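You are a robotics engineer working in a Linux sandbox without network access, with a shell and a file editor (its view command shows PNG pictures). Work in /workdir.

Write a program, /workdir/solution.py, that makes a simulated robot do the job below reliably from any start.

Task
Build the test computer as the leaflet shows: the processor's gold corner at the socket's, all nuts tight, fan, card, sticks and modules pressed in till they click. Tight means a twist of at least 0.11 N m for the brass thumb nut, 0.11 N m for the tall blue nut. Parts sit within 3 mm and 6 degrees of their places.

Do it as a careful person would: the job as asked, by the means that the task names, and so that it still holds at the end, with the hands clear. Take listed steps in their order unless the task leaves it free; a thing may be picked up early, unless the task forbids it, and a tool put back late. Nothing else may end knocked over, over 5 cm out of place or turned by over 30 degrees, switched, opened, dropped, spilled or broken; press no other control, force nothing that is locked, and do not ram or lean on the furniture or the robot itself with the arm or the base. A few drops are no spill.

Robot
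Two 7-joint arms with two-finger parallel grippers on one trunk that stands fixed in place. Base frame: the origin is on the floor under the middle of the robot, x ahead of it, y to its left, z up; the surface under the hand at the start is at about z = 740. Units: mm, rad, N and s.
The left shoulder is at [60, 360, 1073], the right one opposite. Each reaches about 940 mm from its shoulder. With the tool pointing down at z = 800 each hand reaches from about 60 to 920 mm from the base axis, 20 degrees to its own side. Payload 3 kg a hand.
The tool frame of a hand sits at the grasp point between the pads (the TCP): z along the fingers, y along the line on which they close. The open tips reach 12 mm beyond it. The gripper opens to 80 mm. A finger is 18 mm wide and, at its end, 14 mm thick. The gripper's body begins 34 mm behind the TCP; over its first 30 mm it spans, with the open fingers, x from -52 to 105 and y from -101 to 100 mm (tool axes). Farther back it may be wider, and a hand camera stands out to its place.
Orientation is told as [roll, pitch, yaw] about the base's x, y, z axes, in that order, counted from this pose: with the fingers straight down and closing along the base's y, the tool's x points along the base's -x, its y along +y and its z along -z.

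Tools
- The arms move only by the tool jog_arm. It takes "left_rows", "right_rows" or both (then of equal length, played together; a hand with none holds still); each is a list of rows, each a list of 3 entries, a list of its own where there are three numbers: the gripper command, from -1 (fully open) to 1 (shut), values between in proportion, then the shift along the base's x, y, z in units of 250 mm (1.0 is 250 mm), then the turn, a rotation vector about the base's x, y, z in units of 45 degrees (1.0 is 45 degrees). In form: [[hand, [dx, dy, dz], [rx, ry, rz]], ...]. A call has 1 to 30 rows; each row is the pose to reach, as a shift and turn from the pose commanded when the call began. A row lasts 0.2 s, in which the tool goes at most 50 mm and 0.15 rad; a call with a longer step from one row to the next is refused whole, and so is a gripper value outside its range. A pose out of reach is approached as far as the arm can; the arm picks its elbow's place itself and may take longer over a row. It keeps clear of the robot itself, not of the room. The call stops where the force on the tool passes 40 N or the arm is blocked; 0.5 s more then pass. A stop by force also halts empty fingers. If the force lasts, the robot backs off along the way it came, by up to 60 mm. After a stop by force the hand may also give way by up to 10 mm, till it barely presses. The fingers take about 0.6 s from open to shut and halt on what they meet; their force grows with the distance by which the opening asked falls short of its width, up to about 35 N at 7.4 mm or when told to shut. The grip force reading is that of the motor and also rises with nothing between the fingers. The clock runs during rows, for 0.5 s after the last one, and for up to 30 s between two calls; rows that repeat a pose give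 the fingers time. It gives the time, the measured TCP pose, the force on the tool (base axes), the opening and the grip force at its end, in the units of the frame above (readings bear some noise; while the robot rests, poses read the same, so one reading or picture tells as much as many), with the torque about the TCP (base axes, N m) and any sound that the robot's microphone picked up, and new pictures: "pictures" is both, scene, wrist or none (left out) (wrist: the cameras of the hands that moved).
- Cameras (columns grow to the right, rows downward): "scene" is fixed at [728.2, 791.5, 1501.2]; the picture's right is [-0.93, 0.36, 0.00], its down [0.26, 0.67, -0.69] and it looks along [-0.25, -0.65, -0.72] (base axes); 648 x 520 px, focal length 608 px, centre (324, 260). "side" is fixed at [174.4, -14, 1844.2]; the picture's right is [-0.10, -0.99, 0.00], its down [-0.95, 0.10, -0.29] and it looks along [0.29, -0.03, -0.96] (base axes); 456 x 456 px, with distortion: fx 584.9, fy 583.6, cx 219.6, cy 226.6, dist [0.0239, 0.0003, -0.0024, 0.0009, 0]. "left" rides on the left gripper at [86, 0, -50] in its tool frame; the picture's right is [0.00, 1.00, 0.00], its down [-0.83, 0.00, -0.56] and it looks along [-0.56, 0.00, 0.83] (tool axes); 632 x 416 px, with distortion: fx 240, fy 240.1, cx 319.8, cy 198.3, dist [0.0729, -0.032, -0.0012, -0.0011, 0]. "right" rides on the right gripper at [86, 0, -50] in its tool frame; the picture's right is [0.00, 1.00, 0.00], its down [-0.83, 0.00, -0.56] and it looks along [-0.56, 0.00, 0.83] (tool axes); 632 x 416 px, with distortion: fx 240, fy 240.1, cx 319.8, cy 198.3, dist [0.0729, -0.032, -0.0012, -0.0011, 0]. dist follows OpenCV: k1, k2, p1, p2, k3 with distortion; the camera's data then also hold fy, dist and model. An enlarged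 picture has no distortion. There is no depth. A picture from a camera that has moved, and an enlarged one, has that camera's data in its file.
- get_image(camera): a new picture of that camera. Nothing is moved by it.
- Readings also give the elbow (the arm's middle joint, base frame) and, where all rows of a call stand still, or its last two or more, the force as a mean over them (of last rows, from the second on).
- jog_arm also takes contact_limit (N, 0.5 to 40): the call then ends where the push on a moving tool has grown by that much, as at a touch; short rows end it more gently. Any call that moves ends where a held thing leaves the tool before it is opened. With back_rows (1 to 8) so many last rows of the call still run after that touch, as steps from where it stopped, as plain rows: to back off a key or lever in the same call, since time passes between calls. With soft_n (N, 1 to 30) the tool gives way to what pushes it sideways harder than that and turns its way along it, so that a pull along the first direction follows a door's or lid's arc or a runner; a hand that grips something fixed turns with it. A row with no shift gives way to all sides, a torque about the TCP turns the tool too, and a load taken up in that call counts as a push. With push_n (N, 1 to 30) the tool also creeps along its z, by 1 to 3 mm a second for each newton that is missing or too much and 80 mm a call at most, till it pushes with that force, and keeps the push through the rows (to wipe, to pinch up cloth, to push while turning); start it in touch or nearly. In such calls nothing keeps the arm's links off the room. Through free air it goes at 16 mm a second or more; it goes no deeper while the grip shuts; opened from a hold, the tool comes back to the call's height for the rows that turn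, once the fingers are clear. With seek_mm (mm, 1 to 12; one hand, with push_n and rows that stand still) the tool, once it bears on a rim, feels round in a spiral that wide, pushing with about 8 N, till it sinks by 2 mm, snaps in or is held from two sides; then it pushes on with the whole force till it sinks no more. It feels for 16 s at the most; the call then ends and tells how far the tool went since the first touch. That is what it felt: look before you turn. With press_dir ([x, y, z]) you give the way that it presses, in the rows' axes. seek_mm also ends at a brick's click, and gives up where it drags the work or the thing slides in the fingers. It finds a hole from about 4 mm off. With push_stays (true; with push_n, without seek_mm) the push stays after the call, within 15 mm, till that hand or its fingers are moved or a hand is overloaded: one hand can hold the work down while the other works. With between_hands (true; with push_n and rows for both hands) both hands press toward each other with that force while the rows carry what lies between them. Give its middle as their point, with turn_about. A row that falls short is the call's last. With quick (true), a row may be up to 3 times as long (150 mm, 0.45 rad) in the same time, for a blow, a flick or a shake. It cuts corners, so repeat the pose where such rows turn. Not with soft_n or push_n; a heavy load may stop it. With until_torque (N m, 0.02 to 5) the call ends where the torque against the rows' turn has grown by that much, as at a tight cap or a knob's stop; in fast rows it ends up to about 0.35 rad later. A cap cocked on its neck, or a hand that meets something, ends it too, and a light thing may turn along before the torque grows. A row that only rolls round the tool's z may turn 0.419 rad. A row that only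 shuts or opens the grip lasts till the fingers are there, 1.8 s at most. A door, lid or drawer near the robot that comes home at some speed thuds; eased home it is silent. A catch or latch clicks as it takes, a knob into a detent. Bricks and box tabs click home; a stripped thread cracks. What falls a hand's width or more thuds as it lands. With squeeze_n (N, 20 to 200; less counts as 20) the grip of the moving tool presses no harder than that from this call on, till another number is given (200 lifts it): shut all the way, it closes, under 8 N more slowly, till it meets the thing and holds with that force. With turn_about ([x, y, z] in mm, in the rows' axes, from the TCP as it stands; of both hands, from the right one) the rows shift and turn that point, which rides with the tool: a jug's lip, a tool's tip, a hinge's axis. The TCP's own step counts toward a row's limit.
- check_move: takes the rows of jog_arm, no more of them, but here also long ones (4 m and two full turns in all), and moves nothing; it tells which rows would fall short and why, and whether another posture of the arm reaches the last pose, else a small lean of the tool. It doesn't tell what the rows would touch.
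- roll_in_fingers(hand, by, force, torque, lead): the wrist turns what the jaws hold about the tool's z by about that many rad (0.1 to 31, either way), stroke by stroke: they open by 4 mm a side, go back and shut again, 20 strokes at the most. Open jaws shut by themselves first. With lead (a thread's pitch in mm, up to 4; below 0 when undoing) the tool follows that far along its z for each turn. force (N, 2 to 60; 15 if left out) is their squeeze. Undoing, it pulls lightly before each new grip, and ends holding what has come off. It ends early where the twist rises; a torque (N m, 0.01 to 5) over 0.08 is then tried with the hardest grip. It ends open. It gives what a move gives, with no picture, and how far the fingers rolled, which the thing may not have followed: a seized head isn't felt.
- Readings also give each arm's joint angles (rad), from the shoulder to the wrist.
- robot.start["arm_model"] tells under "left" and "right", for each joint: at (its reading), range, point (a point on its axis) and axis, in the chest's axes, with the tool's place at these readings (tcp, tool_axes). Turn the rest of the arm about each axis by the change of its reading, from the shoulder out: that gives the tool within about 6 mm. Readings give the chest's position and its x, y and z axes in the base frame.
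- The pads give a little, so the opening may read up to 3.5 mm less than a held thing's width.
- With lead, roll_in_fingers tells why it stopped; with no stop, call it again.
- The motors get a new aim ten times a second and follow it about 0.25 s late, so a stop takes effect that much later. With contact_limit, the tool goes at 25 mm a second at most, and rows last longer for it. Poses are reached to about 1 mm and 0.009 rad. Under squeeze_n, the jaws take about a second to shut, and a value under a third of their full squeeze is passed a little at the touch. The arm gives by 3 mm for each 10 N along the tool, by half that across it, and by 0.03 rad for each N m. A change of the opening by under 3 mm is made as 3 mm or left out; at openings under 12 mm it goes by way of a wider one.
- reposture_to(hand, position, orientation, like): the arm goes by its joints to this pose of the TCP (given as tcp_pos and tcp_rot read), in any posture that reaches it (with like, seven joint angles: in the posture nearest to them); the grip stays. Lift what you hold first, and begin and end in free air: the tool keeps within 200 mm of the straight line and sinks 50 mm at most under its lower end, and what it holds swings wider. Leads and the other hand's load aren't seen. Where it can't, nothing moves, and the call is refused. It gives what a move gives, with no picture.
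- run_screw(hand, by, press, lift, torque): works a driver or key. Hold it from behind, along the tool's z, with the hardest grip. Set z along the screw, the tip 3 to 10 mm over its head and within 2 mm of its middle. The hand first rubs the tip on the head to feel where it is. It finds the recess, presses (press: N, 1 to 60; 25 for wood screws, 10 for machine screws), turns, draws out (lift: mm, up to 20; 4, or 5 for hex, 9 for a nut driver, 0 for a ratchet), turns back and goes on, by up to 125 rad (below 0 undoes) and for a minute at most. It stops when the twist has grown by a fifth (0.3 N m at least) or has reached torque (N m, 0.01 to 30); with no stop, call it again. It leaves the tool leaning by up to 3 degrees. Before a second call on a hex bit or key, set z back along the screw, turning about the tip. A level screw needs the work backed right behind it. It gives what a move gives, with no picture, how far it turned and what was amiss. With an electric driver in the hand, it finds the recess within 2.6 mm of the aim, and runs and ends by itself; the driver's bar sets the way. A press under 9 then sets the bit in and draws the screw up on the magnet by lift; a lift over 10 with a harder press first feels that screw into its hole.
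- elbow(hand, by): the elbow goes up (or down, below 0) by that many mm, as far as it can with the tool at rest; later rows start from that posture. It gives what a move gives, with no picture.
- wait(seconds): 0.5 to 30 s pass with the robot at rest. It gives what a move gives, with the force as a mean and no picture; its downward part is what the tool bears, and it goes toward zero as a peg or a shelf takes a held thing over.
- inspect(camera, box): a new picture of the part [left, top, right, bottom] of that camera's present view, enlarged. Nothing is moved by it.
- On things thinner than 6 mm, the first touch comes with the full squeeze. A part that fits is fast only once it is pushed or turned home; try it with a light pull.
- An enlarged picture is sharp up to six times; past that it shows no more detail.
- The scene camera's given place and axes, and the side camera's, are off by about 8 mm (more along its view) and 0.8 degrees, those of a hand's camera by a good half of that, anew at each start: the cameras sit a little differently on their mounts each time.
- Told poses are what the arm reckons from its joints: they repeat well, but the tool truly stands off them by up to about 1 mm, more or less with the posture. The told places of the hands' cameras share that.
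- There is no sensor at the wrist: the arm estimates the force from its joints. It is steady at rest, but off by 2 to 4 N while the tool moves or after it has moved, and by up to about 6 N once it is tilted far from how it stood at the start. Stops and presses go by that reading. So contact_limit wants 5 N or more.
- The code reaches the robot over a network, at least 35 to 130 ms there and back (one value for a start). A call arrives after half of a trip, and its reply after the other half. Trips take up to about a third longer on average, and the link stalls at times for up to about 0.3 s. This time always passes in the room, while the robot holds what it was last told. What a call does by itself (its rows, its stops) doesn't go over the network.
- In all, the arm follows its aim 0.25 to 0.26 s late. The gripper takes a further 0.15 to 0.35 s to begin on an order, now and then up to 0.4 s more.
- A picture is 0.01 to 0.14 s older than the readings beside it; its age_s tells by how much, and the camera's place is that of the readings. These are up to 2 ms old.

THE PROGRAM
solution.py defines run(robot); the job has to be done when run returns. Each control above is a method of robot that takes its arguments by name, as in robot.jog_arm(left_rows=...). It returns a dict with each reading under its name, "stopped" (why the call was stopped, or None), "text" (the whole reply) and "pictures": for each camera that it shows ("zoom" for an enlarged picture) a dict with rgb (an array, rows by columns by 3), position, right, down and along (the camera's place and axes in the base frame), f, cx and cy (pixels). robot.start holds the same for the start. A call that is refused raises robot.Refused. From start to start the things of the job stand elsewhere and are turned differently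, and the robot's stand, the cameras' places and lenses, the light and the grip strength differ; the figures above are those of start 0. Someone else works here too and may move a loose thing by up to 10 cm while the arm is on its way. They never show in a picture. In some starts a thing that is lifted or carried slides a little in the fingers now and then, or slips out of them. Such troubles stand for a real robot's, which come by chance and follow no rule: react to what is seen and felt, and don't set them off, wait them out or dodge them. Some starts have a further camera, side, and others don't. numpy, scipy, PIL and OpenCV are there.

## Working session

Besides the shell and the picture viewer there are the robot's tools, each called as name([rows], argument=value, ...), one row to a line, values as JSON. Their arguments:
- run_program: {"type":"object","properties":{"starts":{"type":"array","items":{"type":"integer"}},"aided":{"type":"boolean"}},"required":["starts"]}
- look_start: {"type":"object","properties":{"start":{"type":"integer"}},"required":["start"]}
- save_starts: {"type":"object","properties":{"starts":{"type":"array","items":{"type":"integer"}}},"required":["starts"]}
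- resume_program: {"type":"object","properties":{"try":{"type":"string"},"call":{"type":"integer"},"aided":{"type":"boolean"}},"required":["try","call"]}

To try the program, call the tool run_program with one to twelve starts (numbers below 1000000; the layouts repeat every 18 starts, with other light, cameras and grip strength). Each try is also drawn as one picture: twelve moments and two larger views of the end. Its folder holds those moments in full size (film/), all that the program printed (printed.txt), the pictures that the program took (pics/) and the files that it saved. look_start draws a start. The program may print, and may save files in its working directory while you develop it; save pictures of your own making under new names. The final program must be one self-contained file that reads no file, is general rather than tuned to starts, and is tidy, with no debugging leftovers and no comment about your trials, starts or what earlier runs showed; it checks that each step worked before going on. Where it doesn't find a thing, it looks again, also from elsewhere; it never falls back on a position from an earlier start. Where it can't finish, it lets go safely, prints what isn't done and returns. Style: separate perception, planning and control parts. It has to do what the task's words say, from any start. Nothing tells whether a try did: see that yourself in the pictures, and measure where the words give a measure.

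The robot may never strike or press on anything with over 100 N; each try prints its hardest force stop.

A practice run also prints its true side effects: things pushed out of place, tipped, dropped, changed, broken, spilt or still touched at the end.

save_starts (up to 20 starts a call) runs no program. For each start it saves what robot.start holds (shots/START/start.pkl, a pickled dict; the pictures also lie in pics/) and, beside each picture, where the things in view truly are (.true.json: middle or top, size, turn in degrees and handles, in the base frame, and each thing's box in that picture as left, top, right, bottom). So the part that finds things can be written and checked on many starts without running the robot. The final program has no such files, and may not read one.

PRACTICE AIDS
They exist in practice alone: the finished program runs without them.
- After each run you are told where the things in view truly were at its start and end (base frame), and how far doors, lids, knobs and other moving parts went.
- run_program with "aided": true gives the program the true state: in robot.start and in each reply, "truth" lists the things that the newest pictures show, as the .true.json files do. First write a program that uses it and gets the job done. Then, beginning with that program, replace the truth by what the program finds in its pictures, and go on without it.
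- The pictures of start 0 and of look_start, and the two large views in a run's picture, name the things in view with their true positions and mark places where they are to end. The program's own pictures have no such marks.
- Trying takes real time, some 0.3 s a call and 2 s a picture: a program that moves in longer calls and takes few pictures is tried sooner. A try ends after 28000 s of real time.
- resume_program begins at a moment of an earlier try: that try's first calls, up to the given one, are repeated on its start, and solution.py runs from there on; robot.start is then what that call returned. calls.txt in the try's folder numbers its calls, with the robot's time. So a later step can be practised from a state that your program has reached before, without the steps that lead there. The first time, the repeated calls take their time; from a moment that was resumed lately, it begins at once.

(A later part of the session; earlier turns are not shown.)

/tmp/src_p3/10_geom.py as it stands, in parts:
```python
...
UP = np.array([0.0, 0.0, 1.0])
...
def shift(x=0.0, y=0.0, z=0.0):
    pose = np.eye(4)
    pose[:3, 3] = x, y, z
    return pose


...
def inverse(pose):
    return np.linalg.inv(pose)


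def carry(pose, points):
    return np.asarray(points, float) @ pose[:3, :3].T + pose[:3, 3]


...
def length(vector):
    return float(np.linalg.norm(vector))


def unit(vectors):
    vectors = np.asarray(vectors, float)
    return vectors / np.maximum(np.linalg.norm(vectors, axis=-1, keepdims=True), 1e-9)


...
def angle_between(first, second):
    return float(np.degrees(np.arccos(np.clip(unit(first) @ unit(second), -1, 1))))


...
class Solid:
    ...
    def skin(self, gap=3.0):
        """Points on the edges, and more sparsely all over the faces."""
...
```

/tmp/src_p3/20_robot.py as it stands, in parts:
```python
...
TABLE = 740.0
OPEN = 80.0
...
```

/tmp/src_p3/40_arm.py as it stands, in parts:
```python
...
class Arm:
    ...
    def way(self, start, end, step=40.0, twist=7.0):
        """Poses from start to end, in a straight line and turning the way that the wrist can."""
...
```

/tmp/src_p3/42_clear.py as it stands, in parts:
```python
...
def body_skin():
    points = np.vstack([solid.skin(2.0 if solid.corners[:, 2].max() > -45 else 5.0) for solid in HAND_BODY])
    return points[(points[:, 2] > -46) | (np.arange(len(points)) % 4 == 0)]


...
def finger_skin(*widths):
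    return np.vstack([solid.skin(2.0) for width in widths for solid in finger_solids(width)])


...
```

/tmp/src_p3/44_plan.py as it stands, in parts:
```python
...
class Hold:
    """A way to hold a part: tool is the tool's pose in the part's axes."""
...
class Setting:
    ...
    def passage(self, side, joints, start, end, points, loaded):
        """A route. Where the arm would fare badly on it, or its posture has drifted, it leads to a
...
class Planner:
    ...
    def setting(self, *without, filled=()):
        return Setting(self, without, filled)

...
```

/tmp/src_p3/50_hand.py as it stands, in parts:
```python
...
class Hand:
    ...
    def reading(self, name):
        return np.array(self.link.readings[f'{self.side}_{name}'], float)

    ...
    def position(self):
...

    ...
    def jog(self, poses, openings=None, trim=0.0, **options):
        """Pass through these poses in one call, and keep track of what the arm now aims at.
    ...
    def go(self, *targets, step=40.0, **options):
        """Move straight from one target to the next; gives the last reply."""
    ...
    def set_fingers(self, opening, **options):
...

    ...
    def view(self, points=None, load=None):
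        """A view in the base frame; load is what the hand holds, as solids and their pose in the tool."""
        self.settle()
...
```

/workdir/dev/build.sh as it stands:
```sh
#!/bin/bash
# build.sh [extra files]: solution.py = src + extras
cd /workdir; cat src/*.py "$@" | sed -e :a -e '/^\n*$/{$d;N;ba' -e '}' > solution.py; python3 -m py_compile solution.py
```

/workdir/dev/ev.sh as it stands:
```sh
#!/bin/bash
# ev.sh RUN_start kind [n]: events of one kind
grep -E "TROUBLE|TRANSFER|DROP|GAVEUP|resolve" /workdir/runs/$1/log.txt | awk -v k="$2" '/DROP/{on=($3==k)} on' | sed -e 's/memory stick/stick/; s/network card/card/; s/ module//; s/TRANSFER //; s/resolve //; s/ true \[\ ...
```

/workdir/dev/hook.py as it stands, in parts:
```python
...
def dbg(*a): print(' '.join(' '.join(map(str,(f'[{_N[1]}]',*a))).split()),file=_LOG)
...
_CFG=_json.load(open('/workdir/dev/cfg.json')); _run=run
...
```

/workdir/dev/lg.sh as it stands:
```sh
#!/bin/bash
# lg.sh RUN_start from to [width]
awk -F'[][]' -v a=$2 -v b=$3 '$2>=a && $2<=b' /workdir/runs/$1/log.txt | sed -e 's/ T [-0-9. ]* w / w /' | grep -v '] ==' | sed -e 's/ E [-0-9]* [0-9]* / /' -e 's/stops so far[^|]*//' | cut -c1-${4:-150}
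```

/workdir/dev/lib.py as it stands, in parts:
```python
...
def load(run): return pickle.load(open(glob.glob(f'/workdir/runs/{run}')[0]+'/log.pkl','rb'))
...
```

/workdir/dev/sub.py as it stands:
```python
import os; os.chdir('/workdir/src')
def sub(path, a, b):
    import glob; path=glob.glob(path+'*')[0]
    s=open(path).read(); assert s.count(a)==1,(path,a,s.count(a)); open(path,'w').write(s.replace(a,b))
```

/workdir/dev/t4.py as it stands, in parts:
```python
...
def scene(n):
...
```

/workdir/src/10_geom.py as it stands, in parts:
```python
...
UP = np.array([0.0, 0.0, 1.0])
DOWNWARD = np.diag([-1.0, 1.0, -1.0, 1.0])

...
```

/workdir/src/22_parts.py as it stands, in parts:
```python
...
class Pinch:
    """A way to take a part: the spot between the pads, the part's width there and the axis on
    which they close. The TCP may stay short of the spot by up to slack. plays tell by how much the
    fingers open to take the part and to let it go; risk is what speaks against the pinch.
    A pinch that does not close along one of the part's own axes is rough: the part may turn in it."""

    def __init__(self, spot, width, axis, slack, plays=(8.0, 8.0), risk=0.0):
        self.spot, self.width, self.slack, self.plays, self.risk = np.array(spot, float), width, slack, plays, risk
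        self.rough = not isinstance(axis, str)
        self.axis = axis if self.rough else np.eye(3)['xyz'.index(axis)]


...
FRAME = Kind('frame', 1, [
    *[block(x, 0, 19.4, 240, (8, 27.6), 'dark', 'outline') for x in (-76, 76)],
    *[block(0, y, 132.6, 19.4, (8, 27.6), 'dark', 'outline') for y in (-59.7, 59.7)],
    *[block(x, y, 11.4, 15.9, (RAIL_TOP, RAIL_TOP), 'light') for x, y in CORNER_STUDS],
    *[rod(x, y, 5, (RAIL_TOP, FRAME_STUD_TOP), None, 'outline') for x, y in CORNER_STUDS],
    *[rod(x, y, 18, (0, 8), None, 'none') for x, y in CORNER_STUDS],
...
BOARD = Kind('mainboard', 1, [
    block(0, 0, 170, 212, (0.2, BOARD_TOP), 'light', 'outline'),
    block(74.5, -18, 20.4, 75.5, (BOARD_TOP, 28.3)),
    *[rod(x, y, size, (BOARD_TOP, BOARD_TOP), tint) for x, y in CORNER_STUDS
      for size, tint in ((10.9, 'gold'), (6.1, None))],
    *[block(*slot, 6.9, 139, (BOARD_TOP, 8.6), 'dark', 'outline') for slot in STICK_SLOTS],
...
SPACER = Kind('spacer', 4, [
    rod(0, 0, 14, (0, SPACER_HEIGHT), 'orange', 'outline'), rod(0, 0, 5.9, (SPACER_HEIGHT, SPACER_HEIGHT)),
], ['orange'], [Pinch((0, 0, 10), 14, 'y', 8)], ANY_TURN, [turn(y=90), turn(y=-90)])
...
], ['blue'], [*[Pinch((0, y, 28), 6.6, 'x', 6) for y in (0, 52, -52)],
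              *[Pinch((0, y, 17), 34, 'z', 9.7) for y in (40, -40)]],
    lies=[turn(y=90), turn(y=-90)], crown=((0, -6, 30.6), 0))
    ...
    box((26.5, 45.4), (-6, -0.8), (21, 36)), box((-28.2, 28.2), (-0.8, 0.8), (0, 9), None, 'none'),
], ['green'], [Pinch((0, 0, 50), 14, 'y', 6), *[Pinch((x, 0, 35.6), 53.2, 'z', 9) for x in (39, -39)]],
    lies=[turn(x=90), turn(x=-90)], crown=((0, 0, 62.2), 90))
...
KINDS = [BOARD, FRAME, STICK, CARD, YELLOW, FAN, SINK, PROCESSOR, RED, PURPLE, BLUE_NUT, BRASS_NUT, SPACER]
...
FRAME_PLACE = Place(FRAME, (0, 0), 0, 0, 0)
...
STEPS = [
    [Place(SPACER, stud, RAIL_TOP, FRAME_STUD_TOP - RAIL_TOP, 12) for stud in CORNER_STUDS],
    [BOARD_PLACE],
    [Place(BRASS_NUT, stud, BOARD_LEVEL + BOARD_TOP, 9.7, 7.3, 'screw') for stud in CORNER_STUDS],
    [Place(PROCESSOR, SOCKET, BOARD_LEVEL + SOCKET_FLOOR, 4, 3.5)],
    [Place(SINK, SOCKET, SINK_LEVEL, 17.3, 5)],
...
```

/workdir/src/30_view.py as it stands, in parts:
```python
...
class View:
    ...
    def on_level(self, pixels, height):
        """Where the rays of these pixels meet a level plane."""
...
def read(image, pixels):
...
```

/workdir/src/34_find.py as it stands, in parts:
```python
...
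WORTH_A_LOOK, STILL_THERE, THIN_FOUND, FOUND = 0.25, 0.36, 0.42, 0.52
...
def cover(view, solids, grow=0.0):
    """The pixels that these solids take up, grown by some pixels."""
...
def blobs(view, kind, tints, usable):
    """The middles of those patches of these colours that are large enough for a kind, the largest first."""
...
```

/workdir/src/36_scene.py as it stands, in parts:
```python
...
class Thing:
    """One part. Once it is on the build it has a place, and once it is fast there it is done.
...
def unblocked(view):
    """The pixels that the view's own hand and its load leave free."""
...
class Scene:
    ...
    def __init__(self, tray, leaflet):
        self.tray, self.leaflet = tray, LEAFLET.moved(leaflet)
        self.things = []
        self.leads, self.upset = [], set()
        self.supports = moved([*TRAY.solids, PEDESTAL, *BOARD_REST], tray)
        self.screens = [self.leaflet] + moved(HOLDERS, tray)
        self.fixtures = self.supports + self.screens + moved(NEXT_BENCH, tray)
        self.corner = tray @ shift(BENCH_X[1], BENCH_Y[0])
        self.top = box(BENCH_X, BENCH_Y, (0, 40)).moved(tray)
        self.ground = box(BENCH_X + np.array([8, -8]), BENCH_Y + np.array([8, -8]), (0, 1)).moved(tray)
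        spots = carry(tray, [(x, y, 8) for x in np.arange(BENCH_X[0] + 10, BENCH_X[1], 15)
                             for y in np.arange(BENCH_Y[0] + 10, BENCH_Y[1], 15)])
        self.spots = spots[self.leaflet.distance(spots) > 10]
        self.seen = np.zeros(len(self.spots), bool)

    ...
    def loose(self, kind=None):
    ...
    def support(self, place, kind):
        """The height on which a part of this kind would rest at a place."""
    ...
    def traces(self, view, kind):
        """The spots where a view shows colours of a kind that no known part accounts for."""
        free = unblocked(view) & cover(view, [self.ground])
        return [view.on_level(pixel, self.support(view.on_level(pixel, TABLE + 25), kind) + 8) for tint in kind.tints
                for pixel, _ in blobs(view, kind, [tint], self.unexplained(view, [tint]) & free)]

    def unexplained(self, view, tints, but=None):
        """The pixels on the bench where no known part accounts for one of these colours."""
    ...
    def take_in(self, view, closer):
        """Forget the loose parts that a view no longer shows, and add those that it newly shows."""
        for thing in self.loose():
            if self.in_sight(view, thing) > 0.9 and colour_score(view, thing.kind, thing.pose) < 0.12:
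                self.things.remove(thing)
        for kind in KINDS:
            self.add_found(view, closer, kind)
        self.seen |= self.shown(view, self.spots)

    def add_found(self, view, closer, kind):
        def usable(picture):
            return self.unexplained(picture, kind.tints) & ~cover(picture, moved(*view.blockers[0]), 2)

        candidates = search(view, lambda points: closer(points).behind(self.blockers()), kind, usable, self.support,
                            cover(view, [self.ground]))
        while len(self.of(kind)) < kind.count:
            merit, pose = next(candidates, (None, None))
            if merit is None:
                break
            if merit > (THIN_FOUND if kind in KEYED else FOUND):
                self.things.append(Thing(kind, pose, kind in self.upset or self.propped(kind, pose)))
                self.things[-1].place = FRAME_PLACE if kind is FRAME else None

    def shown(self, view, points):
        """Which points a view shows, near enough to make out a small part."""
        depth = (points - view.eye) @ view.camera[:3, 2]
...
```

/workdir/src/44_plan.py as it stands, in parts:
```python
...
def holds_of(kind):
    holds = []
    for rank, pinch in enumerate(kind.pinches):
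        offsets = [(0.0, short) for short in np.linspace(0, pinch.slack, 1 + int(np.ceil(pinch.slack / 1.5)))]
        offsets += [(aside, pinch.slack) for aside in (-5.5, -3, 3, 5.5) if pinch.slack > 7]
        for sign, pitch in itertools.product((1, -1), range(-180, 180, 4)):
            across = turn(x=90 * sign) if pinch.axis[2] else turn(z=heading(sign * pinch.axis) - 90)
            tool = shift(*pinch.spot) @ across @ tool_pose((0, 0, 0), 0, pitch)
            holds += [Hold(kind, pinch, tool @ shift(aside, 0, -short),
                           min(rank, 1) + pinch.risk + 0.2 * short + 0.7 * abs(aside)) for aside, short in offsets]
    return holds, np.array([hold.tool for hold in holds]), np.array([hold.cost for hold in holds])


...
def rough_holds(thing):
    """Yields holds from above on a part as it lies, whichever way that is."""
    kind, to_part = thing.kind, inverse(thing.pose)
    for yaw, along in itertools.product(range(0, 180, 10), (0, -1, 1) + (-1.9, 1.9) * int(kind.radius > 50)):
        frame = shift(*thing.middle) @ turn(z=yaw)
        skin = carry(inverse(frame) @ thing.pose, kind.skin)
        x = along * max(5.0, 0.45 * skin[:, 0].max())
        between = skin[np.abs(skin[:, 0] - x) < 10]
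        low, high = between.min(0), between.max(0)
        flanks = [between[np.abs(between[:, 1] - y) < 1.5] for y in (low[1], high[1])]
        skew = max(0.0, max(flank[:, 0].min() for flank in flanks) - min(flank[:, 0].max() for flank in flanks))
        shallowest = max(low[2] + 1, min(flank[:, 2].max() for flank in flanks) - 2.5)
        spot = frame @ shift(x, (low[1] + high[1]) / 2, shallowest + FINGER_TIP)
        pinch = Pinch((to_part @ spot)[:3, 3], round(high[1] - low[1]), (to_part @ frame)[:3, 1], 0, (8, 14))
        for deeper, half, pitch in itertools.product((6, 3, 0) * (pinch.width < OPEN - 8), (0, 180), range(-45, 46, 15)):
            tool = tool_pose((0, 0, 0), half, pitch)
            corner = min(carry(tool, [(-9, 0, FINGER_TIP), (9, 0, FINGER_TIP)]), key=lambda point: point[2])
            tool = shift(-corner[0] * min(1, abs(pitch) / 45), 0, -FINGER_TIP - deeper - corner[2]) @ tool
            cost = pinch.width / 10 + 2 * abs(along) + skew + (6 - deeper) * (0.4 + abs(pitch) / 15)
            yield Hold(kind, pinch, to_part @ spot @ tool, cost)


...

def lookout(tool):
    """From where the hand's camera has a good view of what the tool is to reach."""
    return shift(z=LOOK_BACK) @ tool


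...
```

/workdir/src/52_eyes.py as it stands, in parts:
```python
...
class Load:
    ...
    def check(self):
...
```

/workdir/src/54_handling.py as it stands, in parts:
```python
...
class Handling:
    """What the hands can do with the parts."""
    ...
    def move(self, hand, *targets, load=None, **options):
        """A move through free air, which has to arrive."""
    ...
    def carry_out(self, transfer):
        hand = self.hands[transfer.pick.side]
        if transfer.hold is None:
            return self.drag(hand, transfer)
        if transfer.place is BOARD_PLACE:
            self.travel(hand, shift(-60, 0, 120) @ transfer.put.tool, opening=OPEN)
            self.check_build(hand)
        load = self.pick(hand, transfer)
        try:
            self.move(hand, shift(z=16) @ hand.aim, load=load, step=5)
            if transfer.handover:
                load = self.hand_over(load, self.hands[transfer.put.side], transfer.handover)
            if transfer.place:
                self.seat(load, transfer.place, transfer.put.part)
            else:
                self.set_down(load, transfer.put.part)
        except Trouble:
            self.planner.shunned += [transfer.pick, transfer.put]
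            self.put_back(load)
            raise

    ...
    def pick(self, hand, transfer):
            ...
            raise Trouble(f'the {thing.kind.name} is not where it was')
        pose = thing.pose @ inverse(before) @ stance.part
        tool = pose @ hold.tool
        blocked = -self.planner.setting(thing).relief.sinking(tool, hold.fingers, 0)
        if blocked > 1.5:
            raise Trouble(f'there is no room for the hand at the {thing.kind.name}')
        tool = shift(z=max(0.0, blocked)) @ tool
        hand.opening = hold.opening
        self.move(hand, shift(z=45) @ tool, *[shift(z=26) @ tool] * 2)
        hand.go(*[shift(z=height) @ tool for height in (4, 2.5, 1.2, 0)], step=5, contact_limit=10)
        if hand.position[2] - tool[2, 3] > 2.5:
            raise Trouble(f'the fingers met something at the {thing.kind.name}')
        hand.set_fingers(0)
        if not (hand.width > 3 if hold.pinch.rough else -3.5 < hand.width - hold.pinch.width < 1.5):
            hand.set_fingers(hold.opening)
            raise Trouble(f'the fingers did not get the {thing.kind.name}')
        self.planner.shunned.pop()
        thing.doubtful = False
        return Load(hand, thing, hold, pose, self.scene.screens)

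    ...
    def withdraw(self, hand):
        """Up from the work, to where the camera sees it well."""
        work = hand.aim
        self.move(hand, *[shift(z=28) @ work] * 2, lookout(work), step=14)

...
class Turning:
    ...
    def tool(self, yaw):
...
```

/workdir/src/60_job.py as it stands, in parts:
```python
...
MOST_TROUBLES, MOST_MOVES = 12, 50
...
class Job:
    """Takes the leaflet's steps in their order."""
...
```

```bash
cd /workdir && cat > /tmp/e1.py <<'E'
exec(open('/workdir/dev/sub.py').read())
sub('10',"DOWNWARD = np.diag","STAR = np.vstack([np.eye(3), -np.eye(3)])\nDOWNWARD = np.diag")
sub('22','''    A pinch that does not close along one of the part's own axes is rough: the part may turn in it."""

    def __init__(self, spot, width, axis, slack, plays=(8.0, 8.0), risk=0.0):
        self.spot, self.width, self.slack, self.plays, self.risk = np.array(spot, float), width, slack, plays, risk
        self.rough = not isinstance(axis, str)''','''    A pinch that does not close along one of the part's own axes is rough: the part may turn in it.
    One that has only the fingers' tips on the part needs them to point a certain way."""

    def __init__(self, spot, width, axis, slack, plays=(8.0, 8.0), risk=0.0, pointing=None):
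        self.spot, self.width, self.slack, self.plays, self.risk = np.array(spot, float), width, slack, plays, risk
        self.rough, self.pointing = not isinstance(axis, str), pointing''')
sub('22',"""[Pinch((0, 0, 50), 14, 'y', 6), *[Pinch((x, 0, 35.6), 53.2, 'z', 9) for x in (39, -39)]],""",
"""[Pinch((0, 0, 50), 14, 'y', 6), *[Pinch((x, 0, 35.6), 53.2, 'z', 9) for x in (39, -39)],
               *[Pinch((0, 14.2 * y, z), 32, axis, 0, pointing=(0, -y, 0))
                 for y in (-1, 1) for z, axis in ((46, 'x'), (42.5, 'z'))]],""")
sub('22',"for y in (40, -40)]]","for y in (40, -40, 0, 57, -57)]]")
sub('44','''            holds += [Hold(kind, pinch, tool @ shift(aside, 0, -short),
                           min(rank, 1) + pinch.risk + 0.2 * short + 0.7 * abs(aside)) for aside, short in offsets]''',
'''            if pinch.pointing is None or angle_between(tool[:3, 2], pinch.pointing) < 7:
                holds += [Hold(kind, pinch, tool @ shift(aside, 0, -short),
                               min(rank, 1) + pinch.risk + 0.2 * short + 0.7 * abs(aside)) for aside, short in offsets]''')
sub('44','''        between = skin[np.abs(skin[:, 0] - x) < 10]
        low, high = between.min(0), between.max(0)
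        flanks = [between[np.abs(between[:, 1] - y) < 1.5] for y in (low[1], high[1])]
        skew = max(0.0, max(flank[:, 0].min() for flank in flanks) - min(flank[:, 0].max() for flank in flanks))
        shallowest = max(low[2] + 1, min(flank[:, 2].max() for flank in flanks) - 2.5)
''','''        between, *beside = (skin[np.abs(skin[:, 0] - x - aside) < 10] for aside in (0, -4, 4))
        low, high = between.min(0), between.max(0)
        flanks = [between[np.abs(between[:, 1] - y) < 1.5] for y in (low[1], high[1])]
        skew = max(0.0, max(flank[:, 0].min() for flank in flanks) - min(flank[:, 0].max() for flank in flanks))
        wedge = np.ptp([np.ptp(strip[:, 1]) if len(strip) else 0 for strip in beside])
        enough = min(flank[:, 2].max() for flank in flanks) - 2.5
        shallowest = max(low[2] + 1, enough)
        risk = 2 * abs(along) + skew + 2.5 * wedge + 8 * (shallowest - enough)
''')
sub('44',"cost = pinch.width / 10 + 2 * abs(along) + skew + (6","cost = pinch.width / 10 + risk + (6")
sub('44','''def lookout(tool):''','''def backed(tool, distance):
    """The tool drawn up by a distance, along the faces of its pads."""
    return shift(*distance * unit(UP - tool[2, 1] * tool[:3, 1])) @ tool


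def lookout(tool):''')
sub('54','''        self.move(hand, shift(z=45) @ tool, *[shift(z=26) @ tool] * 2)
        hand.go(*[shift(z=height) @ tool for height in (4, 2.5, 1.2, 0)], step=5, contact_limit=10)''','''        self.move(hand, backed(tool, 45), *[backed(tool, 26)] * 2)
        hand.go(*[backed(tool, height) for height in (4, 2.5, 1.2, 0)], step=5, contact_limit=10)''')
sub('54','''        hand.set_fingers(0)
        if not (hand.width > 3 if hold.pinch.rough else -3.5 < hand.width - hold.pinch.width < 1.5):''','''        hand.set_fingers(0)
        less, more = (0.55 * hold.pinch.width, 4) if hold.pinch.rough else (3.5, 1.5)
        if not -less < hand.width - hold.pinch.width < more or (thing.fallen and length(hand.reading('ft_force')) > 22):''')
sub('54',"self.move(hand, shift(z=16) @ hand.aim, load=load, step=5)","self.move(hand, backed(hand.aim, 16), load=load, step=5)")
sub('54',"*[shift(z=28) @ work] * 2, lookout(work)","*[backed(work, 28)] * 2, lookout(work)")
E
python3 /tmp/e1.py; grep -n "def angle_between" -A3 src/10*; grep -n "def unit" -A3 src/10*; for r in 109 110 111 112 123 143; do echo "# $r"; dev/ev.sh 027_start$r net 5; done
```

```text
68:def angle_between(first, second):
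69-    return float(np.degrees(np.arccos(np.clip(unit(first) @ unit(second), -1, 1))))
70-
71-
55:def unit(vectors):
56-    vectors = np.asarray(vectors, float)
57-    return vectors / np.maximum(np.linalg.norm(vectors, axis=-1, keepdims=True), 1e-9)
58-
# 109
[447] DROP net 45
[451] TROUBLE card slipped out of fingers
[464] card True ASKEW [ 651.7 -238.2 753.3] tilt 77 true [([651.0, -238.0, 754.0], 78)]
[464] card right 30.7 (682,-266,765 y-240 p0) -> (444,93,761 y0 p-12) ASIDE ROUGH [36.2 4.3 54. ]
[474] TROUBLE right hand did not arrive: out of reach
# 110
[568] DROP net 25
[572] TROUBLE card slipped out of fingers
[586] card True ASKEW [ 671.7 -236.6 752.2] tilt 76
[586] card right 18.8 (630,-250,761 y30 p-0) -> (484,153,760 y-240 p-4) ASIDE ROUGH [-41.4 5.6 47.8]
[591] TROUBLE fingers did not get card
# 111
[578] DROP net 45
[582] TROUBLE card slipped out of fingers
[595] card True ASKEW [ 623.5 -237.2 752.6] tilt 77 true [([624.0, -237.0, 753.0], 77)]
[595] card right 18.0 (582,-250,762 y30 p-0) -> (448,168,760 y-240 p-4) ASIDE ROUGH [-40. 6.3 50.2]
[600] TROUBLE fingers did not get card
# 112
[672] DROP net 5
[676] TROUBLE card slipped out of fingers
[690] card True ASKEW [ 723.6 -187.4 752.7] tilt 76
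[690] card right 17.0 (681,-201,760 y30 p-0) -> (512,-204,761 y90 p-4) ASIDE ROUGH [-42. 5.3 46.3]
[695] TROUBLE fingers did not get card
# 123
[838] DROP net 12
[842] TROUBLE card slipped out of fingers
[863] card False ASKEW [ 763. -190.4 787.7] tilt 124
[874] card False ASKEW [ 644. -130.1 732.2] tilt 36
[902] card False ASKEW [ 636.4 -132.6 728.5] tilt 44
# 143
[515] DROP net 12
[519] TROUBLE card slipped out of fingers
[533] card True ASKEW [ 695.8 -132.1 752.4] tilt 94
[533] card right 24.6 (738,-139,761 y-16 p23) -> (676,104,839 y0 p-4) PLACE HANDOVER [42.7 -8.2 35.6]
[577] red right 6.3 (617,-341,781 y-0 p-8) -> (744,77,825 y0 p-8) PLACE [-0.2 0. 36.3]
```

```bash
cd /workdir && (python3 dev/t7.py 027_start109 464 net all; python3 dev/t7.py 027_start110 586 net all;  python3 dev/t7.py 027_start123 659 mem all) > /tmp/o1 2>&1 & cd /workdir; (python3 dev/t7.py 027_start111 595 net all; python3 dev/t7.py 027_start112 690 net all; python3 dev/t7.py 027_start143 533 net all) > /tmp/o2 2>&1; wait; cat /tmp/o1 /tmp/o2; dev/lg.sh 027_start123 842 865 130 | grep -v "r g\| wait"
```

```text
027_start109 [ 658.21 -208.56  746.32   76.4   -10.87   -7.34] tray [ 634.61 -295.2 ] False True
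takers ['right'] [] givers [] ['left', 'right']
   network card right 31.5 (649,-246,770 y-12 p-4) c2.9 -> (638,-510,761 y-90 p0) c1.3 ASIDE [ 0.  14.2 42.5] 45
   DRAG right 47.9 (652,-238,776 y60 p0) -> (607,-246,776 y60 p0) 47
   none 47
027_start110 [ 672.65 -206.48  744.56   75.7    -2.21   -0.13] tray [ 634.02 -294.75] False True
takers ['right'] [] givers [] ['left', 'right']
   network card right 28.3 (671,-248,770 y89 p12) c1.2 -> (642,-497,761 y-60 p-2) c1.0 ASIDE [ 0.  14.2 46. ] 35
   DRAG right 45.7 (672,-237,775 y60 p0) -> (627,-244,775 y60 p0) 36
   none 36
027_start123 [ 732.55 -335.92  743.77    0.26   59.04   -0.01] tray [ 685.15 -292.26] False True
takers [] [] givers [] ['left', 'right']
   none 5
   DRAG right 55.7 (747,-336,774 y60 p0) -> (747,-381,774 y60 p0) 5
   yellow module right 13.8 (677,-430,759 y37 p6) c6.1 -> (525,-432,759 y0 p6) c0.6 ASIDE [-12.5   0.   23.8] 50
027_start111 [ 626.6  -207.    745.65   76.89   -5.14   -3.5 ] tray [ 583.42 -295.48] False True
takers ['left', 'right'] [] givers [] ['left', 'right']
   network card right 30.3 (622,-248,770 y85 p11) c2.5 -> (433,180,761 y-270 p-2) c3.0 ASIDE [ 0.  14.2 46. ] 52
   DRAG right 45.6 (623,-237,775 y60 p0) -> (579,-245,775 y60 p0) 54
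   none 54
027_start112 [ 723.52 -157.25  745.04   75.77   -0.91    1.37] tray [ 685.29 -245.16] False True
takers ['right'] [] givers [] ['left', 'right']
   network card right 28.6 (723,-198,770 y-270 p8) c1.0 -> (533,-182,761 y-210 p-6) c1.2 ASIDE [ 0.  14.2 46. ] 39
   DRAG right 44.4 (724,-187,776 y60 p0) -> (679,-195,776 y60 p0) 41
   none 41
027_start143 [ 687.4  -161.91  754.4   -93.25   12.05  -12.91] tray [ 685.46 -246.23] False True
takers ['right'] [] givers [] ['left', 'right']
   network card right 24.6 (738,-139,761 y-16 p23) c18.1 -> (676,104,839 y0 p-4) c0.4 PLACE HANDOVER [42.7 -8.2 35.6] 3
   DRAG right 41.3 (696,-132,772 y60 p0) -> (652,-124,772 y60 p0) 4
   none 4
[842] TROUBLE the network card slipped out of the fingers
[853] id v253 network card 0.42 [657.7 -96.8 747. ] yaw -262 tilt 90
[854] id v254 network card 0.31 [ 770.1 -183.1 745. ] yaw 3 tilt 0
[863] askew v257 network card 0.18 [ 788.8 -191.5 804.9 -24. -121.7 10.1]
[863] resolve network card False ASKEW [ 763. -190.4 787.7] tilt 124 true []
```

```bash
cd /workdir && cat > /tmp/e1.py <<'E'
exec(open('/workdir/dev/sub.py').read())
sub('36',"self.leads, self.upset = [], set()","self.leads, self.glimpses, self.upset = [], [], set()")
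sub('36','''        """The spots where a view shows colours of a kind that no known part accounts for."""
        free = unblocked(view) & cover(view, [self.ground])
        return [view.on_level(pixel, self.support(view.on_level(pixel, TABLE + 25), kind) + 8) for tint in kind.tints
                for pixel, _ in blobs(view, kind, [tint], self.unexplained(view, [tint]) & free)]
''','''        """The spots where a kind was just glimpsed, or where a view shows its colours on no known part."""
        free = unblocked(view) & cover(view, [self.ground])
        pixels = [pixel for tint in kind.tints
                  for pixel, _ in blobs(view, kind, [tint], self.unexplained(view, [tint]) & free)]
        return [thing.middle for thing in self.glimpses if thing.kind is kind] + [
            view.on_level(pixel, self.support(view.on_level(pixel, TABLE + 25), kind) + 8) for pixel in pixels]
''')
sub('36','''        for kind in KINDS:
            self.add_found''','''        self.glimpses = []
        for kind in KINDS:
            self.add_found''')
sub('36','''                self.things[-1].place = FRAME_PLACE if kind is FRAME else None
''','''                self.things[-1].place = FRAME_PLACE if kind is FRAME else None
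            elif merit > STILL_THERE:
                self.glimpses.append(Thing(kind, pose))
''')
E
python3 /tmp/e1.py
cat > dev/eA.py <<'E'
# experiment: drop things; cfg "drop": kinds, "skip": step indices
for _i in sorted(_CFG.get('skip',[]),reverse=True): del STEPS[_i]
_DROP=list(_CFG.get('drop',[])); _seat=Handling.seat
def _dropping(self,load,place,planned):
    n=next((n for n in _DROP if load.thing.kind.name.startswith(n)),None)
    if n and (load.thing.kind.count==1 or len(self.scene.loose(load.thing.kind))==1+int(load.hand.position[0]*10)%2):
        _DROP.remove(n); h=load.hand; rg=np.random.default_rng(int(abs(h.position).sum()*1000))
        pts=np.vstack([body_skin()[::3],finger_skin(OPEN,40.0,0.0)[::3],carry(load.pose,load.thing.kind.skin)])
        stops=self.planner.setting(load.thing).passage(h.side,h.joints,h.aim,shift(z=place.entry+32)@planned@inverse(load.pose),pts,True).stops
        poses=[p for a,b in zip(stops,stops[1:]) for p in h.arm.way(a,b,40)]
        k=min(len(poses),int(rg.choice([0,0,1,2,3,4,4,5,5,7,7,8,10])))
        if k: h.jog(poses[:k])
        h.go(shift(*rg.normal(0,2,2))@h.aim)
        dbg('DROP',n,k,len(poses),h.position); h.set_fingers(min(80,load.hold.pinch.width+8)); h.go(shift(z=40)@h.aim); h.set_fingers(0); load.check()
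    return _seat(self,load,place,planned)
Handling.seat=_dropping
_take=Job.take_step
def _going_on(self,places):
    try: _take(self,places)
    except Trouble as e:
        dbg('GAVEUP',e); self.scene.leads.clear()
        if places[0].kind in(SPACER,BOARD): raise
Job.take_step=_going_on
MOST_TROUBLES=6; MOST_MOVES=22
E
echo '{}' > dev/cfg.json; dev/build.sh dev/hook.py
```

```text
(no output)
```

run_program(starts=[165,170,171,173,174,175,176,178])

```text
start 165: the program ran to its end; ended at 1597 s after 793 calls; force stops 0; side effects: none; picture: runs/029_start165/film.png
truly, at the start (base frame, mm): small mainboard middle [484.0, 242.0, 771.0], turned -10.0 degrees; orange board spacer middle [677.0, 195.0, 747.0], turned 171.0 degrees; orange board spacer middle [553.0, 365.0, 747.0], turned -87.0 degrees; orange board spacer middle [407.0, 341.0, 747.0], turned -119.0 degrees; small processor middle [523.0, -210.0, 757.0], turned -90.0 degrees; heat sink middle [417.0, -283.0, 755.0], turned -41.0 degrees; brass thumb nut middle [443.0, 108.0, 747.0], turned -78.0 degrees; brass thumb nut middle [457.0, 69.0, 747.0], turned -96.0 degrees; brass thumb nut middle [409.0, 60.0, 747.0], turned -56.0 degrees; brass thumb nut middle [455.0, -9.0, 747.0], turned 113.0 degrees; tall blue nut middle [448.0, -56.0, 755.0], turned -68.0 degrees; tall blue nut middle [422.0, -146.0, 749.0], turned 171.0 degrees; white sink fan middle [520.0, -300.0, 752.0], turned -90.0 degrees; blue memory stick middle [667.0, -335.0, 762.0], turned -90.0 degrees; blue memory stick middle [625.0, -335.0, 762.0], turned -90.0 degrees; green network card middle [625.0, -202.0, 776.0], turned -90.0 degrees
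truly, at the end (base frame, mm): small mainboard middle [573.0, -21.0, 797.0], turned -92.0 degrees; orange board spacer middle [652.0, 72.0, 775.0], turned 168.0 degrees; orange board spacer middle [646.0, -120.0, 775.0], turned 1.0 degrees; orange board spacer middle [494.0, -115.0, 775.0], turned 162.0 degrees; small processor middle [572.0, -39.0, 790.0], turned -92.0 degrees; heat sink middle [572.0, -40.0, 808.0], turned 88.0 degrees; brass thumb nut middle [652.0, 72.0, 791.0], turned -171.0 degrees; brass thumb nut middle [500.0, 77.0, 791.0], turned 155.0 degrees; brass thumb nut middle [645.0, -120.0, 791.0], turned -112.0 degrees; brass thumb nut middle [494.0, -115.0, 791.0], turned 127.0 degrees; tall blue nut middle [574.0, 11.0, 817.0], turned -145.0 degrees; tall blue nut middle [570.0, -89.0, 817.0], turned -24.0 degrees; white sink fan middle [572.0, -40.0, 827.0], turned -2.0 degrees; blue memory stick middle [618.0, -41.0, 803.0], turned -92.0 degrees; blue memory stick middle [526.0, -38.0, 803.0], turned -92.0 degrees; green network card middle [576.0, 52.0, 817.0], turned -93.0 degrees
Trouble: the brass nut slipped out of the fingers.
The computer is built.

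start 170: the program ran to its end; ended at 1462 s after 768 calls; force stops 0; side effects: none; picture: runs/029_start170/film.png
truly, at the start (base frame, mm): small mainboard middle [738.0, 298.0, 772.0], turned 93.0 degrees; orange board spacer middle [593.0, 97.0, 747.0], turned 107.0 degrees; orange board spacer middle [541.0, 351.0, 747.0], turned -45.0 degrees; orange board spacer middle [549.0, -62.0, 747.0], turned 50.0 degrees; small processor middle [674.0, -213.0, 757.0], turned -89.0 degrees; heat sink middle [574.0, -272.0, 755.0], turned 89.0 degrees; brass thumb nut middle [567.0, 227.0, 747.0], turned 164.0 degrees; brass thumb nut middle [524.0, 73.0, 747.0], turned -57.0 degrees; brass thumb nut middle [582.0, -121.0, 747.0], turned -98.0 degrees; brass thumb nut middle [599.0, -71.0, 747.0], turned 38.0 degrees; tall blue nut middle [538.0, -131.0, 749.0], turned -118.0 degrees; tall blue nut middle [598.0, -181.0, 749.0], turned 18.0 degrees; white sink fan middle [665.0, -310.0, 752.0], turned -88.0 degrees; blue memory stick middle [817.0, -335.0, 762.0], turned -90.0 degrees; blue memory stick middle [775.0, -335.0, 762.0], turned -90.0 degrees; green network card middle [775.0, -202.0, 776.0], turned -90.0 degrees
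truly, at the end (base frame, mm): small mainboard middle [725.0, -17.0, 797.0], turned -90.0 degrees; orange board spacer middle [648.0, -114.0, 775.0], turned 42.0 degrees; orange board spacer middle [800.0, -114.0, 775.0], turned -14.0 degrees; orange board spacer middle [648.0, 79.0, 775.0], turned -59.0 degrees; orange board spacer middle [801.0, 78.0, 775.0], turned 156.0 degrees; small processor middle [725.0, -36.0, 790.0], turned -90.0 degrees; heat sink middle [725.0, -36.0, 808.0], turned 90.0 degrees; brass thumb nut middle [648.0, -114.0, 791.0], turned 101.0 degrees; brass thumb nut middle [800.0, -114.0, 791.0], turned -161.0 degrees; brass thumb nut middle [649.0, 78.0, 791.0], turned -105.0 degrees; brass thumb nut middle [801.0, 78.0, 791.0], turned -7.0 degrees; tall blue nut middle [724.0, -85.0, 817.0], turned -70.0 degrees; tall blue nut middle [725.0, 15.0, 817.0], turned 42.0 degrees; white sink fan middle [725.0, -36.0, 827.0], turned 0.0 degrees; blue memory stick middle [679.0, -35.0, 803.0], turned -90.0 degrees; blue memory stick middle [771.0, -35.0, 803.0], turned -90.0 degrees
The computer is built.

start 171: the program ran to its end; ended at 1715 s after 857 calls; force stops 0; side effects: none; picture: runs/029_start171/film.png
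truly, at the start (base frame, mm): small mainboard middle [581.0, 295.0, 772.0], turned -154.0 degrees; orange board spacer middle [520.0, 211.0, 747.0], turned 23.0 degrees; orange board spacer middle [459.0, 115.0, 747.0], turned 20.0 degrees; orange board spacer middle [525.0, 176.0, 747.0], turned 105.0 degrees; orange board spacer middle [534.0, 126.0, 747.0], turned 18.0 degrees; small processor middle [575.0, -260.0, 757.0], turned -88.0 degrees; heat sink middle [468.0, -356.0, 755.0], turned 79.0 degrees; brass thumb nut middle [480.0, 39.0, 747.0], turned -42.0 degrees; brass thumb nut middle [471.0, -85.0, 747.0], turned -22.0 degrees; brass thumb nut middle [526.0, 83.0, 747.0], turned -105.0 degrees; brass thumb nut middle [494.0, -26.0, 747.0], turned -169.0 degrees; tall blue nut middle [460.0, -129.0, 749.0], turned 179.0 degrees; tall blue nut middle [474.0, -216.0, 749.0], turned -159.0 degrees; white sink fan middle [571.0, -326.0, 752.0], turned -93.0 degrees; blue memory stick middle [717.0, -385.0, 762.0], turned -90.0 degrees; blue memory stick middle [675.0, -385.0, 762.0], turned -90.0 degrees
truly, at the end (base frame, mm): small mainboard middle [624.0, -71.0, 797.0], turned -89.0 degrees; orange board spacer middle [702.0, -166.0, 775.0], turned -54.0 degrees; orange board spacer middle [549.0, -169.0, 775.0], turned 47.0 degrees; orange board spacer middle [699.0, 26.0, 775.0], turned 139.0 degrees; small processor middle [625.0, -89.0, 790.0], turned -89.0 degrees; heat sink middle [624.0, -89.0, 808.0], turned 91.0 degrees; brass thumb nut middle [701.0, -166.0, 791.0], turned -135.0 degrees; brass thumb nut middle [549.0, -168.0, 791.0], turned -1.0 degrees; brass thumb nut middle [699.0, 26.0, 791.0], turned -88.0 degrees; brass thumb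 nut middle [547.0, 24.0, 791.0], turned 84.0 degrees; tall blue nut middle [625.0, -139.0, 817.0], turned -46.0 degrees; tall blue nut middle [624.0, -39.0, 817.0], turned -45.0 degrees; white sink fan middle [624.0, -89.0, 827.0], turned 1.0 degrees; blue memory stick middle [578.0, -90.0, 803.0], turned -89.0 degrees; blue memory stick middle [670.0, -89.0, 803.0], turned -89.0 degrees; green network card middle [623.0, 3.0, 817.0], turned -89.0 degrees
Trouble: the fingers did not get the spacer.
The computer is built.

start 173: the program ran to its end; ended at 1426 s after 730 calls; force stops 0; side effects: none; picture: runs/029_start173/film.png
truly, at the start (base frame, mm): small mainboard middle [537.0, 365.0, 772.0], turned 129.0 degrees; orange board spacer middle [492.0, 453.0, 747.0], turned 11.0 degrees; orange board spacer middle [713.0, 328.0, 747.0], turned 4.0 degrees; orange board spacer middle [440.0, 237.0, 747.0], turned -129.0 degrees; small processor middle [522.0, -161.0, 757.0], turned -92.0 degrees; heat sink middle [473.0, -421.0, 755.0], turned 8.0 degrees; brass thumb nut middle [480.0, 211.0, 747.0], turned 128.0 degrees; brass thumb nut middle [400.0, 48.0, 747.0], turned -63.0 degrees; brass thumb nut middle [455.0, 85.0, 747.0], turned 59.0 degrees; brass thumb nut middle [389.0, -2.0, 747.0], turned 168.0 degrees; tall blue nut middle [447.0, 31.0, 755.0], turned -85.0 degrees; tall blue nut middle [390.0, -49.0, 749.0], turned -151.0 degrees; white sink fan middle [492.0, -238.0, 752.0], turned -109.0 degrees; blue memory stick middle [667.0, -285.0, 762.0], turned -90.0 degrees; blue memory stick middle [625.0, -285.0, 762.0], turned -90.0 degrees; green network card middle [625.0, -152.0, 776.0], turned -90.0 degrees
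truly, at the end (base frame, mm): small mainboard middle [574.0, 28.0, 797.0], turned -90.0 degrees; orange board spacer middle [498.0, 124.0, 775.0], turned -38.0 degrees; orange board spacer middle [499.0, -67.0, 775.0], turned -49.0 degrees; orange board spacer middle [650.0, -67.0, 775.0], turned 50.0 degrees; orange board spacer middle [649.0, 126.0, 775.0], turned -38.0 degrees; small processor middle [574.0, 10.0, 790.0], turned -89.0 degrees; heat sink middle [575.0, 10.0, 808.0], turned 91.0 degrees; brass thumb nut middle [649.0, 125.0, 791.0], turned 79.0 degrees; brass thumb nut middle [498.0, -68.0, 791.0], turned -130.0 degrees; brass thumb nut middle [497.0, 124.0, 791.0], turned -10.0 degrees; brass thumb nut middle [650.0, -67.0, 791.0], turned -145.0 degrees; tall blue nut middle [575.0, -40.0, 817.0], turned -89.0 degrees; tall blue nut middle [574.0, 60.0, 817.0], turned -63.0 degrees; white sink fan middle [575.0, 10.0, 827.0], turned -89.0 degrees; blue memory stick middle [620.0, 11.0, 803.0], turned -90.0 degrees; blue memory stick middle [528.0, 10.0, 803.0], turned -90.0 degrees
The computer is built.

start 174: the program ran to its end; ended at 1743 s after 929 calls; force stops 0; side effects: none; picture: runs/029_start174/film.png
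truly, at the start (base frame, mm): small mainboard middle [619.0, 321.0, 772.0], turned 77.0 degrees; orange board spacer middle [482.0, 307.0, 747.0], turned 35.0 degrees; orange board spacer middle [536.0, 162.0, 747.0], turned -15.0 degrees; small processor middle [623.0, -210.0, 757.0], turned -90.0 degrees; heat sink middle [508.0, -360.0, 755.0], turned -79.0 degrees; brass thumb nut middle [499.0, 139.0, 747.0], turned 99.0 degrees; brass thumb nut middle [606.0, 152.0, 747.0], turned -164.0 degrees; brass thumb nut middle [504.0, 4.0, 747.0], turned -166.0 degrees; brass thumb nut middle [506.0, 63.0, 747.0], turned 50.0 degrees; tall blue nut middle [556.0, -30.0, 749.0], turned 75.0 degrees; tall blue nut middle [530.0, -157.0, 749.0], turned -57.0 degrees; white sink fan middle [623.0, -296.0, 752.0], turned -95.0 degrees; blue memory stick middle [767.0, -335.0, 762.0], turned -90.0 degrees; blue memory stick middle [725.0, -335.0, 762.0], turned -90.0 degrees; green network card middle [725.0, -202.0, 776.0], turned -90.0 degrees; yellow power module middle [673.0, -370.0, 764.0], turned -90.0 degrees
truly, at the end (base frame, mm): small mainboard middle [676.0, -21.0, 797.0], turned -90.0 degrees; orange board spacer middle [752.0, -117.0, 775.0], turned -130.0 degrees; orange board spacer middle [750.0, 75.0, 775.0], turned 45.0 degrees; orange board spacer middle [599.0, -117.0, 775.0], turned -52.0 degrees; small processor middle [676.0, -39.0, 790.0], turned -90.0 degrees; heat sink middle [676.0, -40.0, 808.0], turned -90.0 degrees; brass thumb nut middle [599.0, -117.0, 791.0], turned 69.0 degrees; brass thumb nut middle [751.0, 75.0, 791.0], turned 178.0 degrees; brass thumb nut middle [599.0, 75.0, 791.0], turned 128.0 degrees; brass thumb nut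 middle [751.0, -117.0, 791.0], turned -50.0 degrees; tall blue nut middle [675.0, 11.0, 817.0], turned 58.0 degrees; tall blue nut middle [676.0, -89.0, 817.0], turned -86.0 degrees; white sink fan middle [676.0, -40.0, 827.0], turned 1.0 degrees; blue memory stick middle [630.0, -39.0, 803.0], turned -90.0 degrees; blue memory stick middle [722.0, -39.0, 803.0], turned -90.0 degrees; green network card middle [675.0, 52.0, 817.0], turned -90.0 degrees
Trouble: no spacer is to be seen.
Trouble: no spacer is to be seen.
Trouble: the brass nut is not where it was.
The computer is built.

start 175: the program ran to its end; ended at 1630 s after 798 calls; force stops 0; side effects: none; picture: runs/029_start175/film.png
truly, at the start (base frame, mm): small mainboard middle [541.0, 238.0, 769.0], turned -176.0 degrees; orange board spacer middle [467.0, 395.0, 747.0], turned -27.0 degrees; orange board spacer middle [421.0, 15.0, 747.0], turned -25.0 degrees; orange board spacer middle [632.0, 146.0, 747.0], turned 59.0 degrees; orange board spacer middle [485.0, 132.0, 747.0], turned 85.0 degrees; small processor middle [573.0, -210.0, 757.0], turned -90.0 degrees; heat sink middle [466.0, -242.0, 755.0], turned 73.0 degrees; brass thumb nut middle [509.0, 67.0, 747.0], turned -8.0 degrees; brass thumb nut middle [465.0, 60.0, 747.0], turned -41.0 degrees; brass thumb nut middle [504.0, -18.0, 747.0], turned -91.0 degrees; brass thumb nut middle [489.0, -131.0, 747.0], turned -132.0 degrees; tall blue nut middle [456.0, -76.0, 749.0], turned 110.0 degrees; tall blue nut middle [443.0, -134.0, 749.0], turned 1.0 degrees; white sink fan middle [564.0, -337.0, 752.0], turned 106.0 degrees; blue memory stick middle [717.0, -335.0, 762.0], turned -90.0 degrees;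 blue memory stick middle [675.0, -335.0, 762.0], turned -90.0 degrees
truly, at the end (base frame, mm): small mainboard middle [623.0, -19.0, 797.0], turned -92.0 degrees; orange board spacer middle [550.0, 79.0, 775.0], turned -102.0 degrees; orange board spacer middle [702.0, 75.0, 775.0], turned 49.0 degrees; orange board spacer middle [545.0, -114.0, 775.0], turned 59.0 degrees; orange board spacer middle [697.0, -118.0, 775.0], turned -6.0 degrees; small processor middle [623.0, -37.0, 790.0], turned -92.0 degrees; heat sink middle [623.0, -38.0, 808.0], turned 88.0 degrees; brass thumb nut middle [702.0, 75.0, 791.0], turned -69.0 degrees; brass thumb nut middle [697.0, -117.0, 791.0], turned -164.0 degrees; brass thumb nut middle [545.0, -114.0, 791.0], turned 133.0 degrees; brass thumb nut middle [550.0, 78.0, 791.0], turned -102.0 degrees; tall blue nut middle [621.0, -87.0, 817.0], turned 50.0 degrees; tall blue nut middle [624.0, 13.0, 817.0], turned 13.0 degrees; white sink fan middle [623.0, -38.0, 827.0], turned 88.0 degrees; blue memory stick middle [577.0, -36.0, 803.0], turned -92.0 degrees; blue memory stick middle [669.0, -39.0, 803.0], turned -92.0 degrees
Trouble: the red module slipped out of the fingers.
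The computer is built.

start 176: the program ran to its end; ended at 1507 s after 756 calls; force stops 0; side effects: none; picture: runs/029_start176/film.png
truly, at the start (base frame, mm): small mainboard middle [745.0, 339.0, 770.0], turned 86.0 degrees; orange board spacer middle [615.0, 377.0, 747.0], turned -92.0 degrees; orange board spacer middle [592.0, 342.0, 747.0], turned -109.0 degrees; orange board spacer middle [540.0, 183.0, 747.0], turned 52.0 degrees; orange board spacer middle [576.0, 407.0, 747.0], turned 39.0 degrees; small processor middle [673.0, -210.0, 757.0], turned -90.0 degrees; heat sink middle [564.0, -420.0, 755.0], turned 9.0 degrees; brass thumb nut middle [557.0, 25.0, 747.0], turned -159.0 degrees; brass thumb nut middle [601.0, 66.0, 747.0], turned -155.0 degrees; brass thumb nut middle [600.0, -4.0, 747.0], turned -127.0 degrees; brass thumb nut middle [539.0, -70.0, 747.0], turned 134.0 degrees; tall blue nut middle [601.0, -60.0, 749.0], turned 175.0 degrees; tall blue nut middle [585.0, -193.0, 749.0], turned 107.0 degrees; white sink fan middle [675.0, -305.0, 752.0], turned -84.0 degrees; blue memory stick middle [817.0, -335.0, 762.0], turned -90.0 degrees; blue memory stick middle [775.0, -335.0, 762.0], turned -90.0 degrees
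truly, at the end (base frame, mm): small mainboard middle [724.0, -22.0, 797.0], turned -91.0 degrees; orange board spacer middle [650.0, 77.0, 775.0], turned -137.0 degrees; orange board spacer middle [801.0, 73.0, 775.0], turned 40.0 degrees; orange board spacer middle [797.0, -119.0, 775.0], turned -24.0 degrees; orange board spacer middle [646.0, -116.0, 775.0], turned -7.0 degrees; small processor middle [723.0, -39.0, 790.0], turned -91.0 degrees; heat sink middle [723.0, -40.0, 808.0], turned 89.0 degrees; brass thumb nut middle [798.0, -119.0, 791.0], turned 158.0 degrees; brass thumb nut middle [650.0, 76.0, 791.0], turned 92.0 degrees; brass thumb nut middle [646.0, -116.0, 791.0], turned -85.0 degrees; brass thumb nut middle [802.0, 73.0, 791.0], turned 124.0 degrees; tall blue nut middle [722.0, -90.0, 817.0], turned -122.0 degrees; tall blue nut middle [725.0, 10.0, 817.0], turned -116.0 degrees; white sink fan middle [723.0, -40.0, 827.0], turned -1.0 degrees; blue memory stick middle [677.0, -39.0, 803.0], turned -91.0 degrees; blue memory stick middle [769.0, -41.0, 803.0], turned -91.0 degrees
Trouble: the build is not where it was.
The computer is built.

start 178: the program ran to its end; ended at 1545 s after 766 calls; force stops 0; side effects: none; picture: runs/029_start178/film.png
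truly, at the start (base frame, mm): small mainboard middle [541.0, 478.0, 765.0], turned -44.0 degrees; orange board spacer middle [447.0, 398.0, 747.0], turned 107.0 degrees; orange board spacer middle [417.0, 127.0, 747.0], turned -61.0 degrees; orange board spacer middle [680.0, 253.0, 747.0], turned 24.0 degrees; orange board spacer middle [560.0, 178.0, 747.0], turned -10.0 degrees; small processor middle [523.0, -160.0, 757.0], turned -90.0 degrees; heat sink middle [444.0, -196.0, 755.0], turned -84.0 degrees; brass thumb nut middle [502.0, 179.0, 747.0], turned -34.0 degrees; brass thumb nut middle [456.0, 75.0, 747.0], turned -94.0 degrees; brass thumb nut middle [398.0, 39.0, 747.0], turned -110.0 degrees; brass thumb nut middle [407.0, -15.0, 747.0], turned -102.0 degrees; tall blue nut middle [392.0, -78.0, 749.0], turned 131.0 degrees; tall blue nut middle [456.0, -86.0, 749.0], turned 151.0 degrees; white sink fan middle [525.0, -265.0, 752.0], turned -95.0 degrees; blue memory stick middle [667.0, -285.0, 762.0], turned -90.0 degrees; blue memory stick middle [625.0, -285.0, 762.0], turned -90.0 degrees
truly, at the end (base frame, mm): small mainboard middle [573.0, 33.0, 797.0], turned -91.0 degrees; orange board spacer middle [498.0, 129.0, 775.0], turned 106.0 degrees; orange board spacer middle [650.0, 127.0, 775.0], turned -32.0 degrees; orange board spacer middle [496.0, -64.0, 775.0], turned 9.0 degrees; orange board spacer middle [647.0, -64.0, 775.0], turned 73.0 degrees; small processor middle [573.0, 14.0, 790.0], turned -91.0 degrees; heat sink middle [574.0, 14.0, 808.0], turned -91.0 degrees; brass thumb nut middle [650.0, 127.0, 791.0], turned -33.0 degrees; brass thumb nut middle [498.0, 129.0, 791.0], turned -36.0 degrees; brass thumb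 nut middle [496.0, -63.0, 791.0], turned 177.0 degrees; brass thumb nut middle [648.0, -65.0, 791.0], turned -118.0 degrees; tall blue nut middle [572.0, -35.0, 817.0], turned 24.0 degrees; tall blue nut middle [574.0, 65.0, 817.0], turned 38.0 degrees; white sink fan middle [574.0, 14.0, 827.0], turned -1.0 degrees; blue memory stick middle [619.0, 14.0, 803.0], turned -91.0 degrees; blue memory stick middle [527.0, 15.0, 803.0], turned -91.0 degrees
The computer is built.
```

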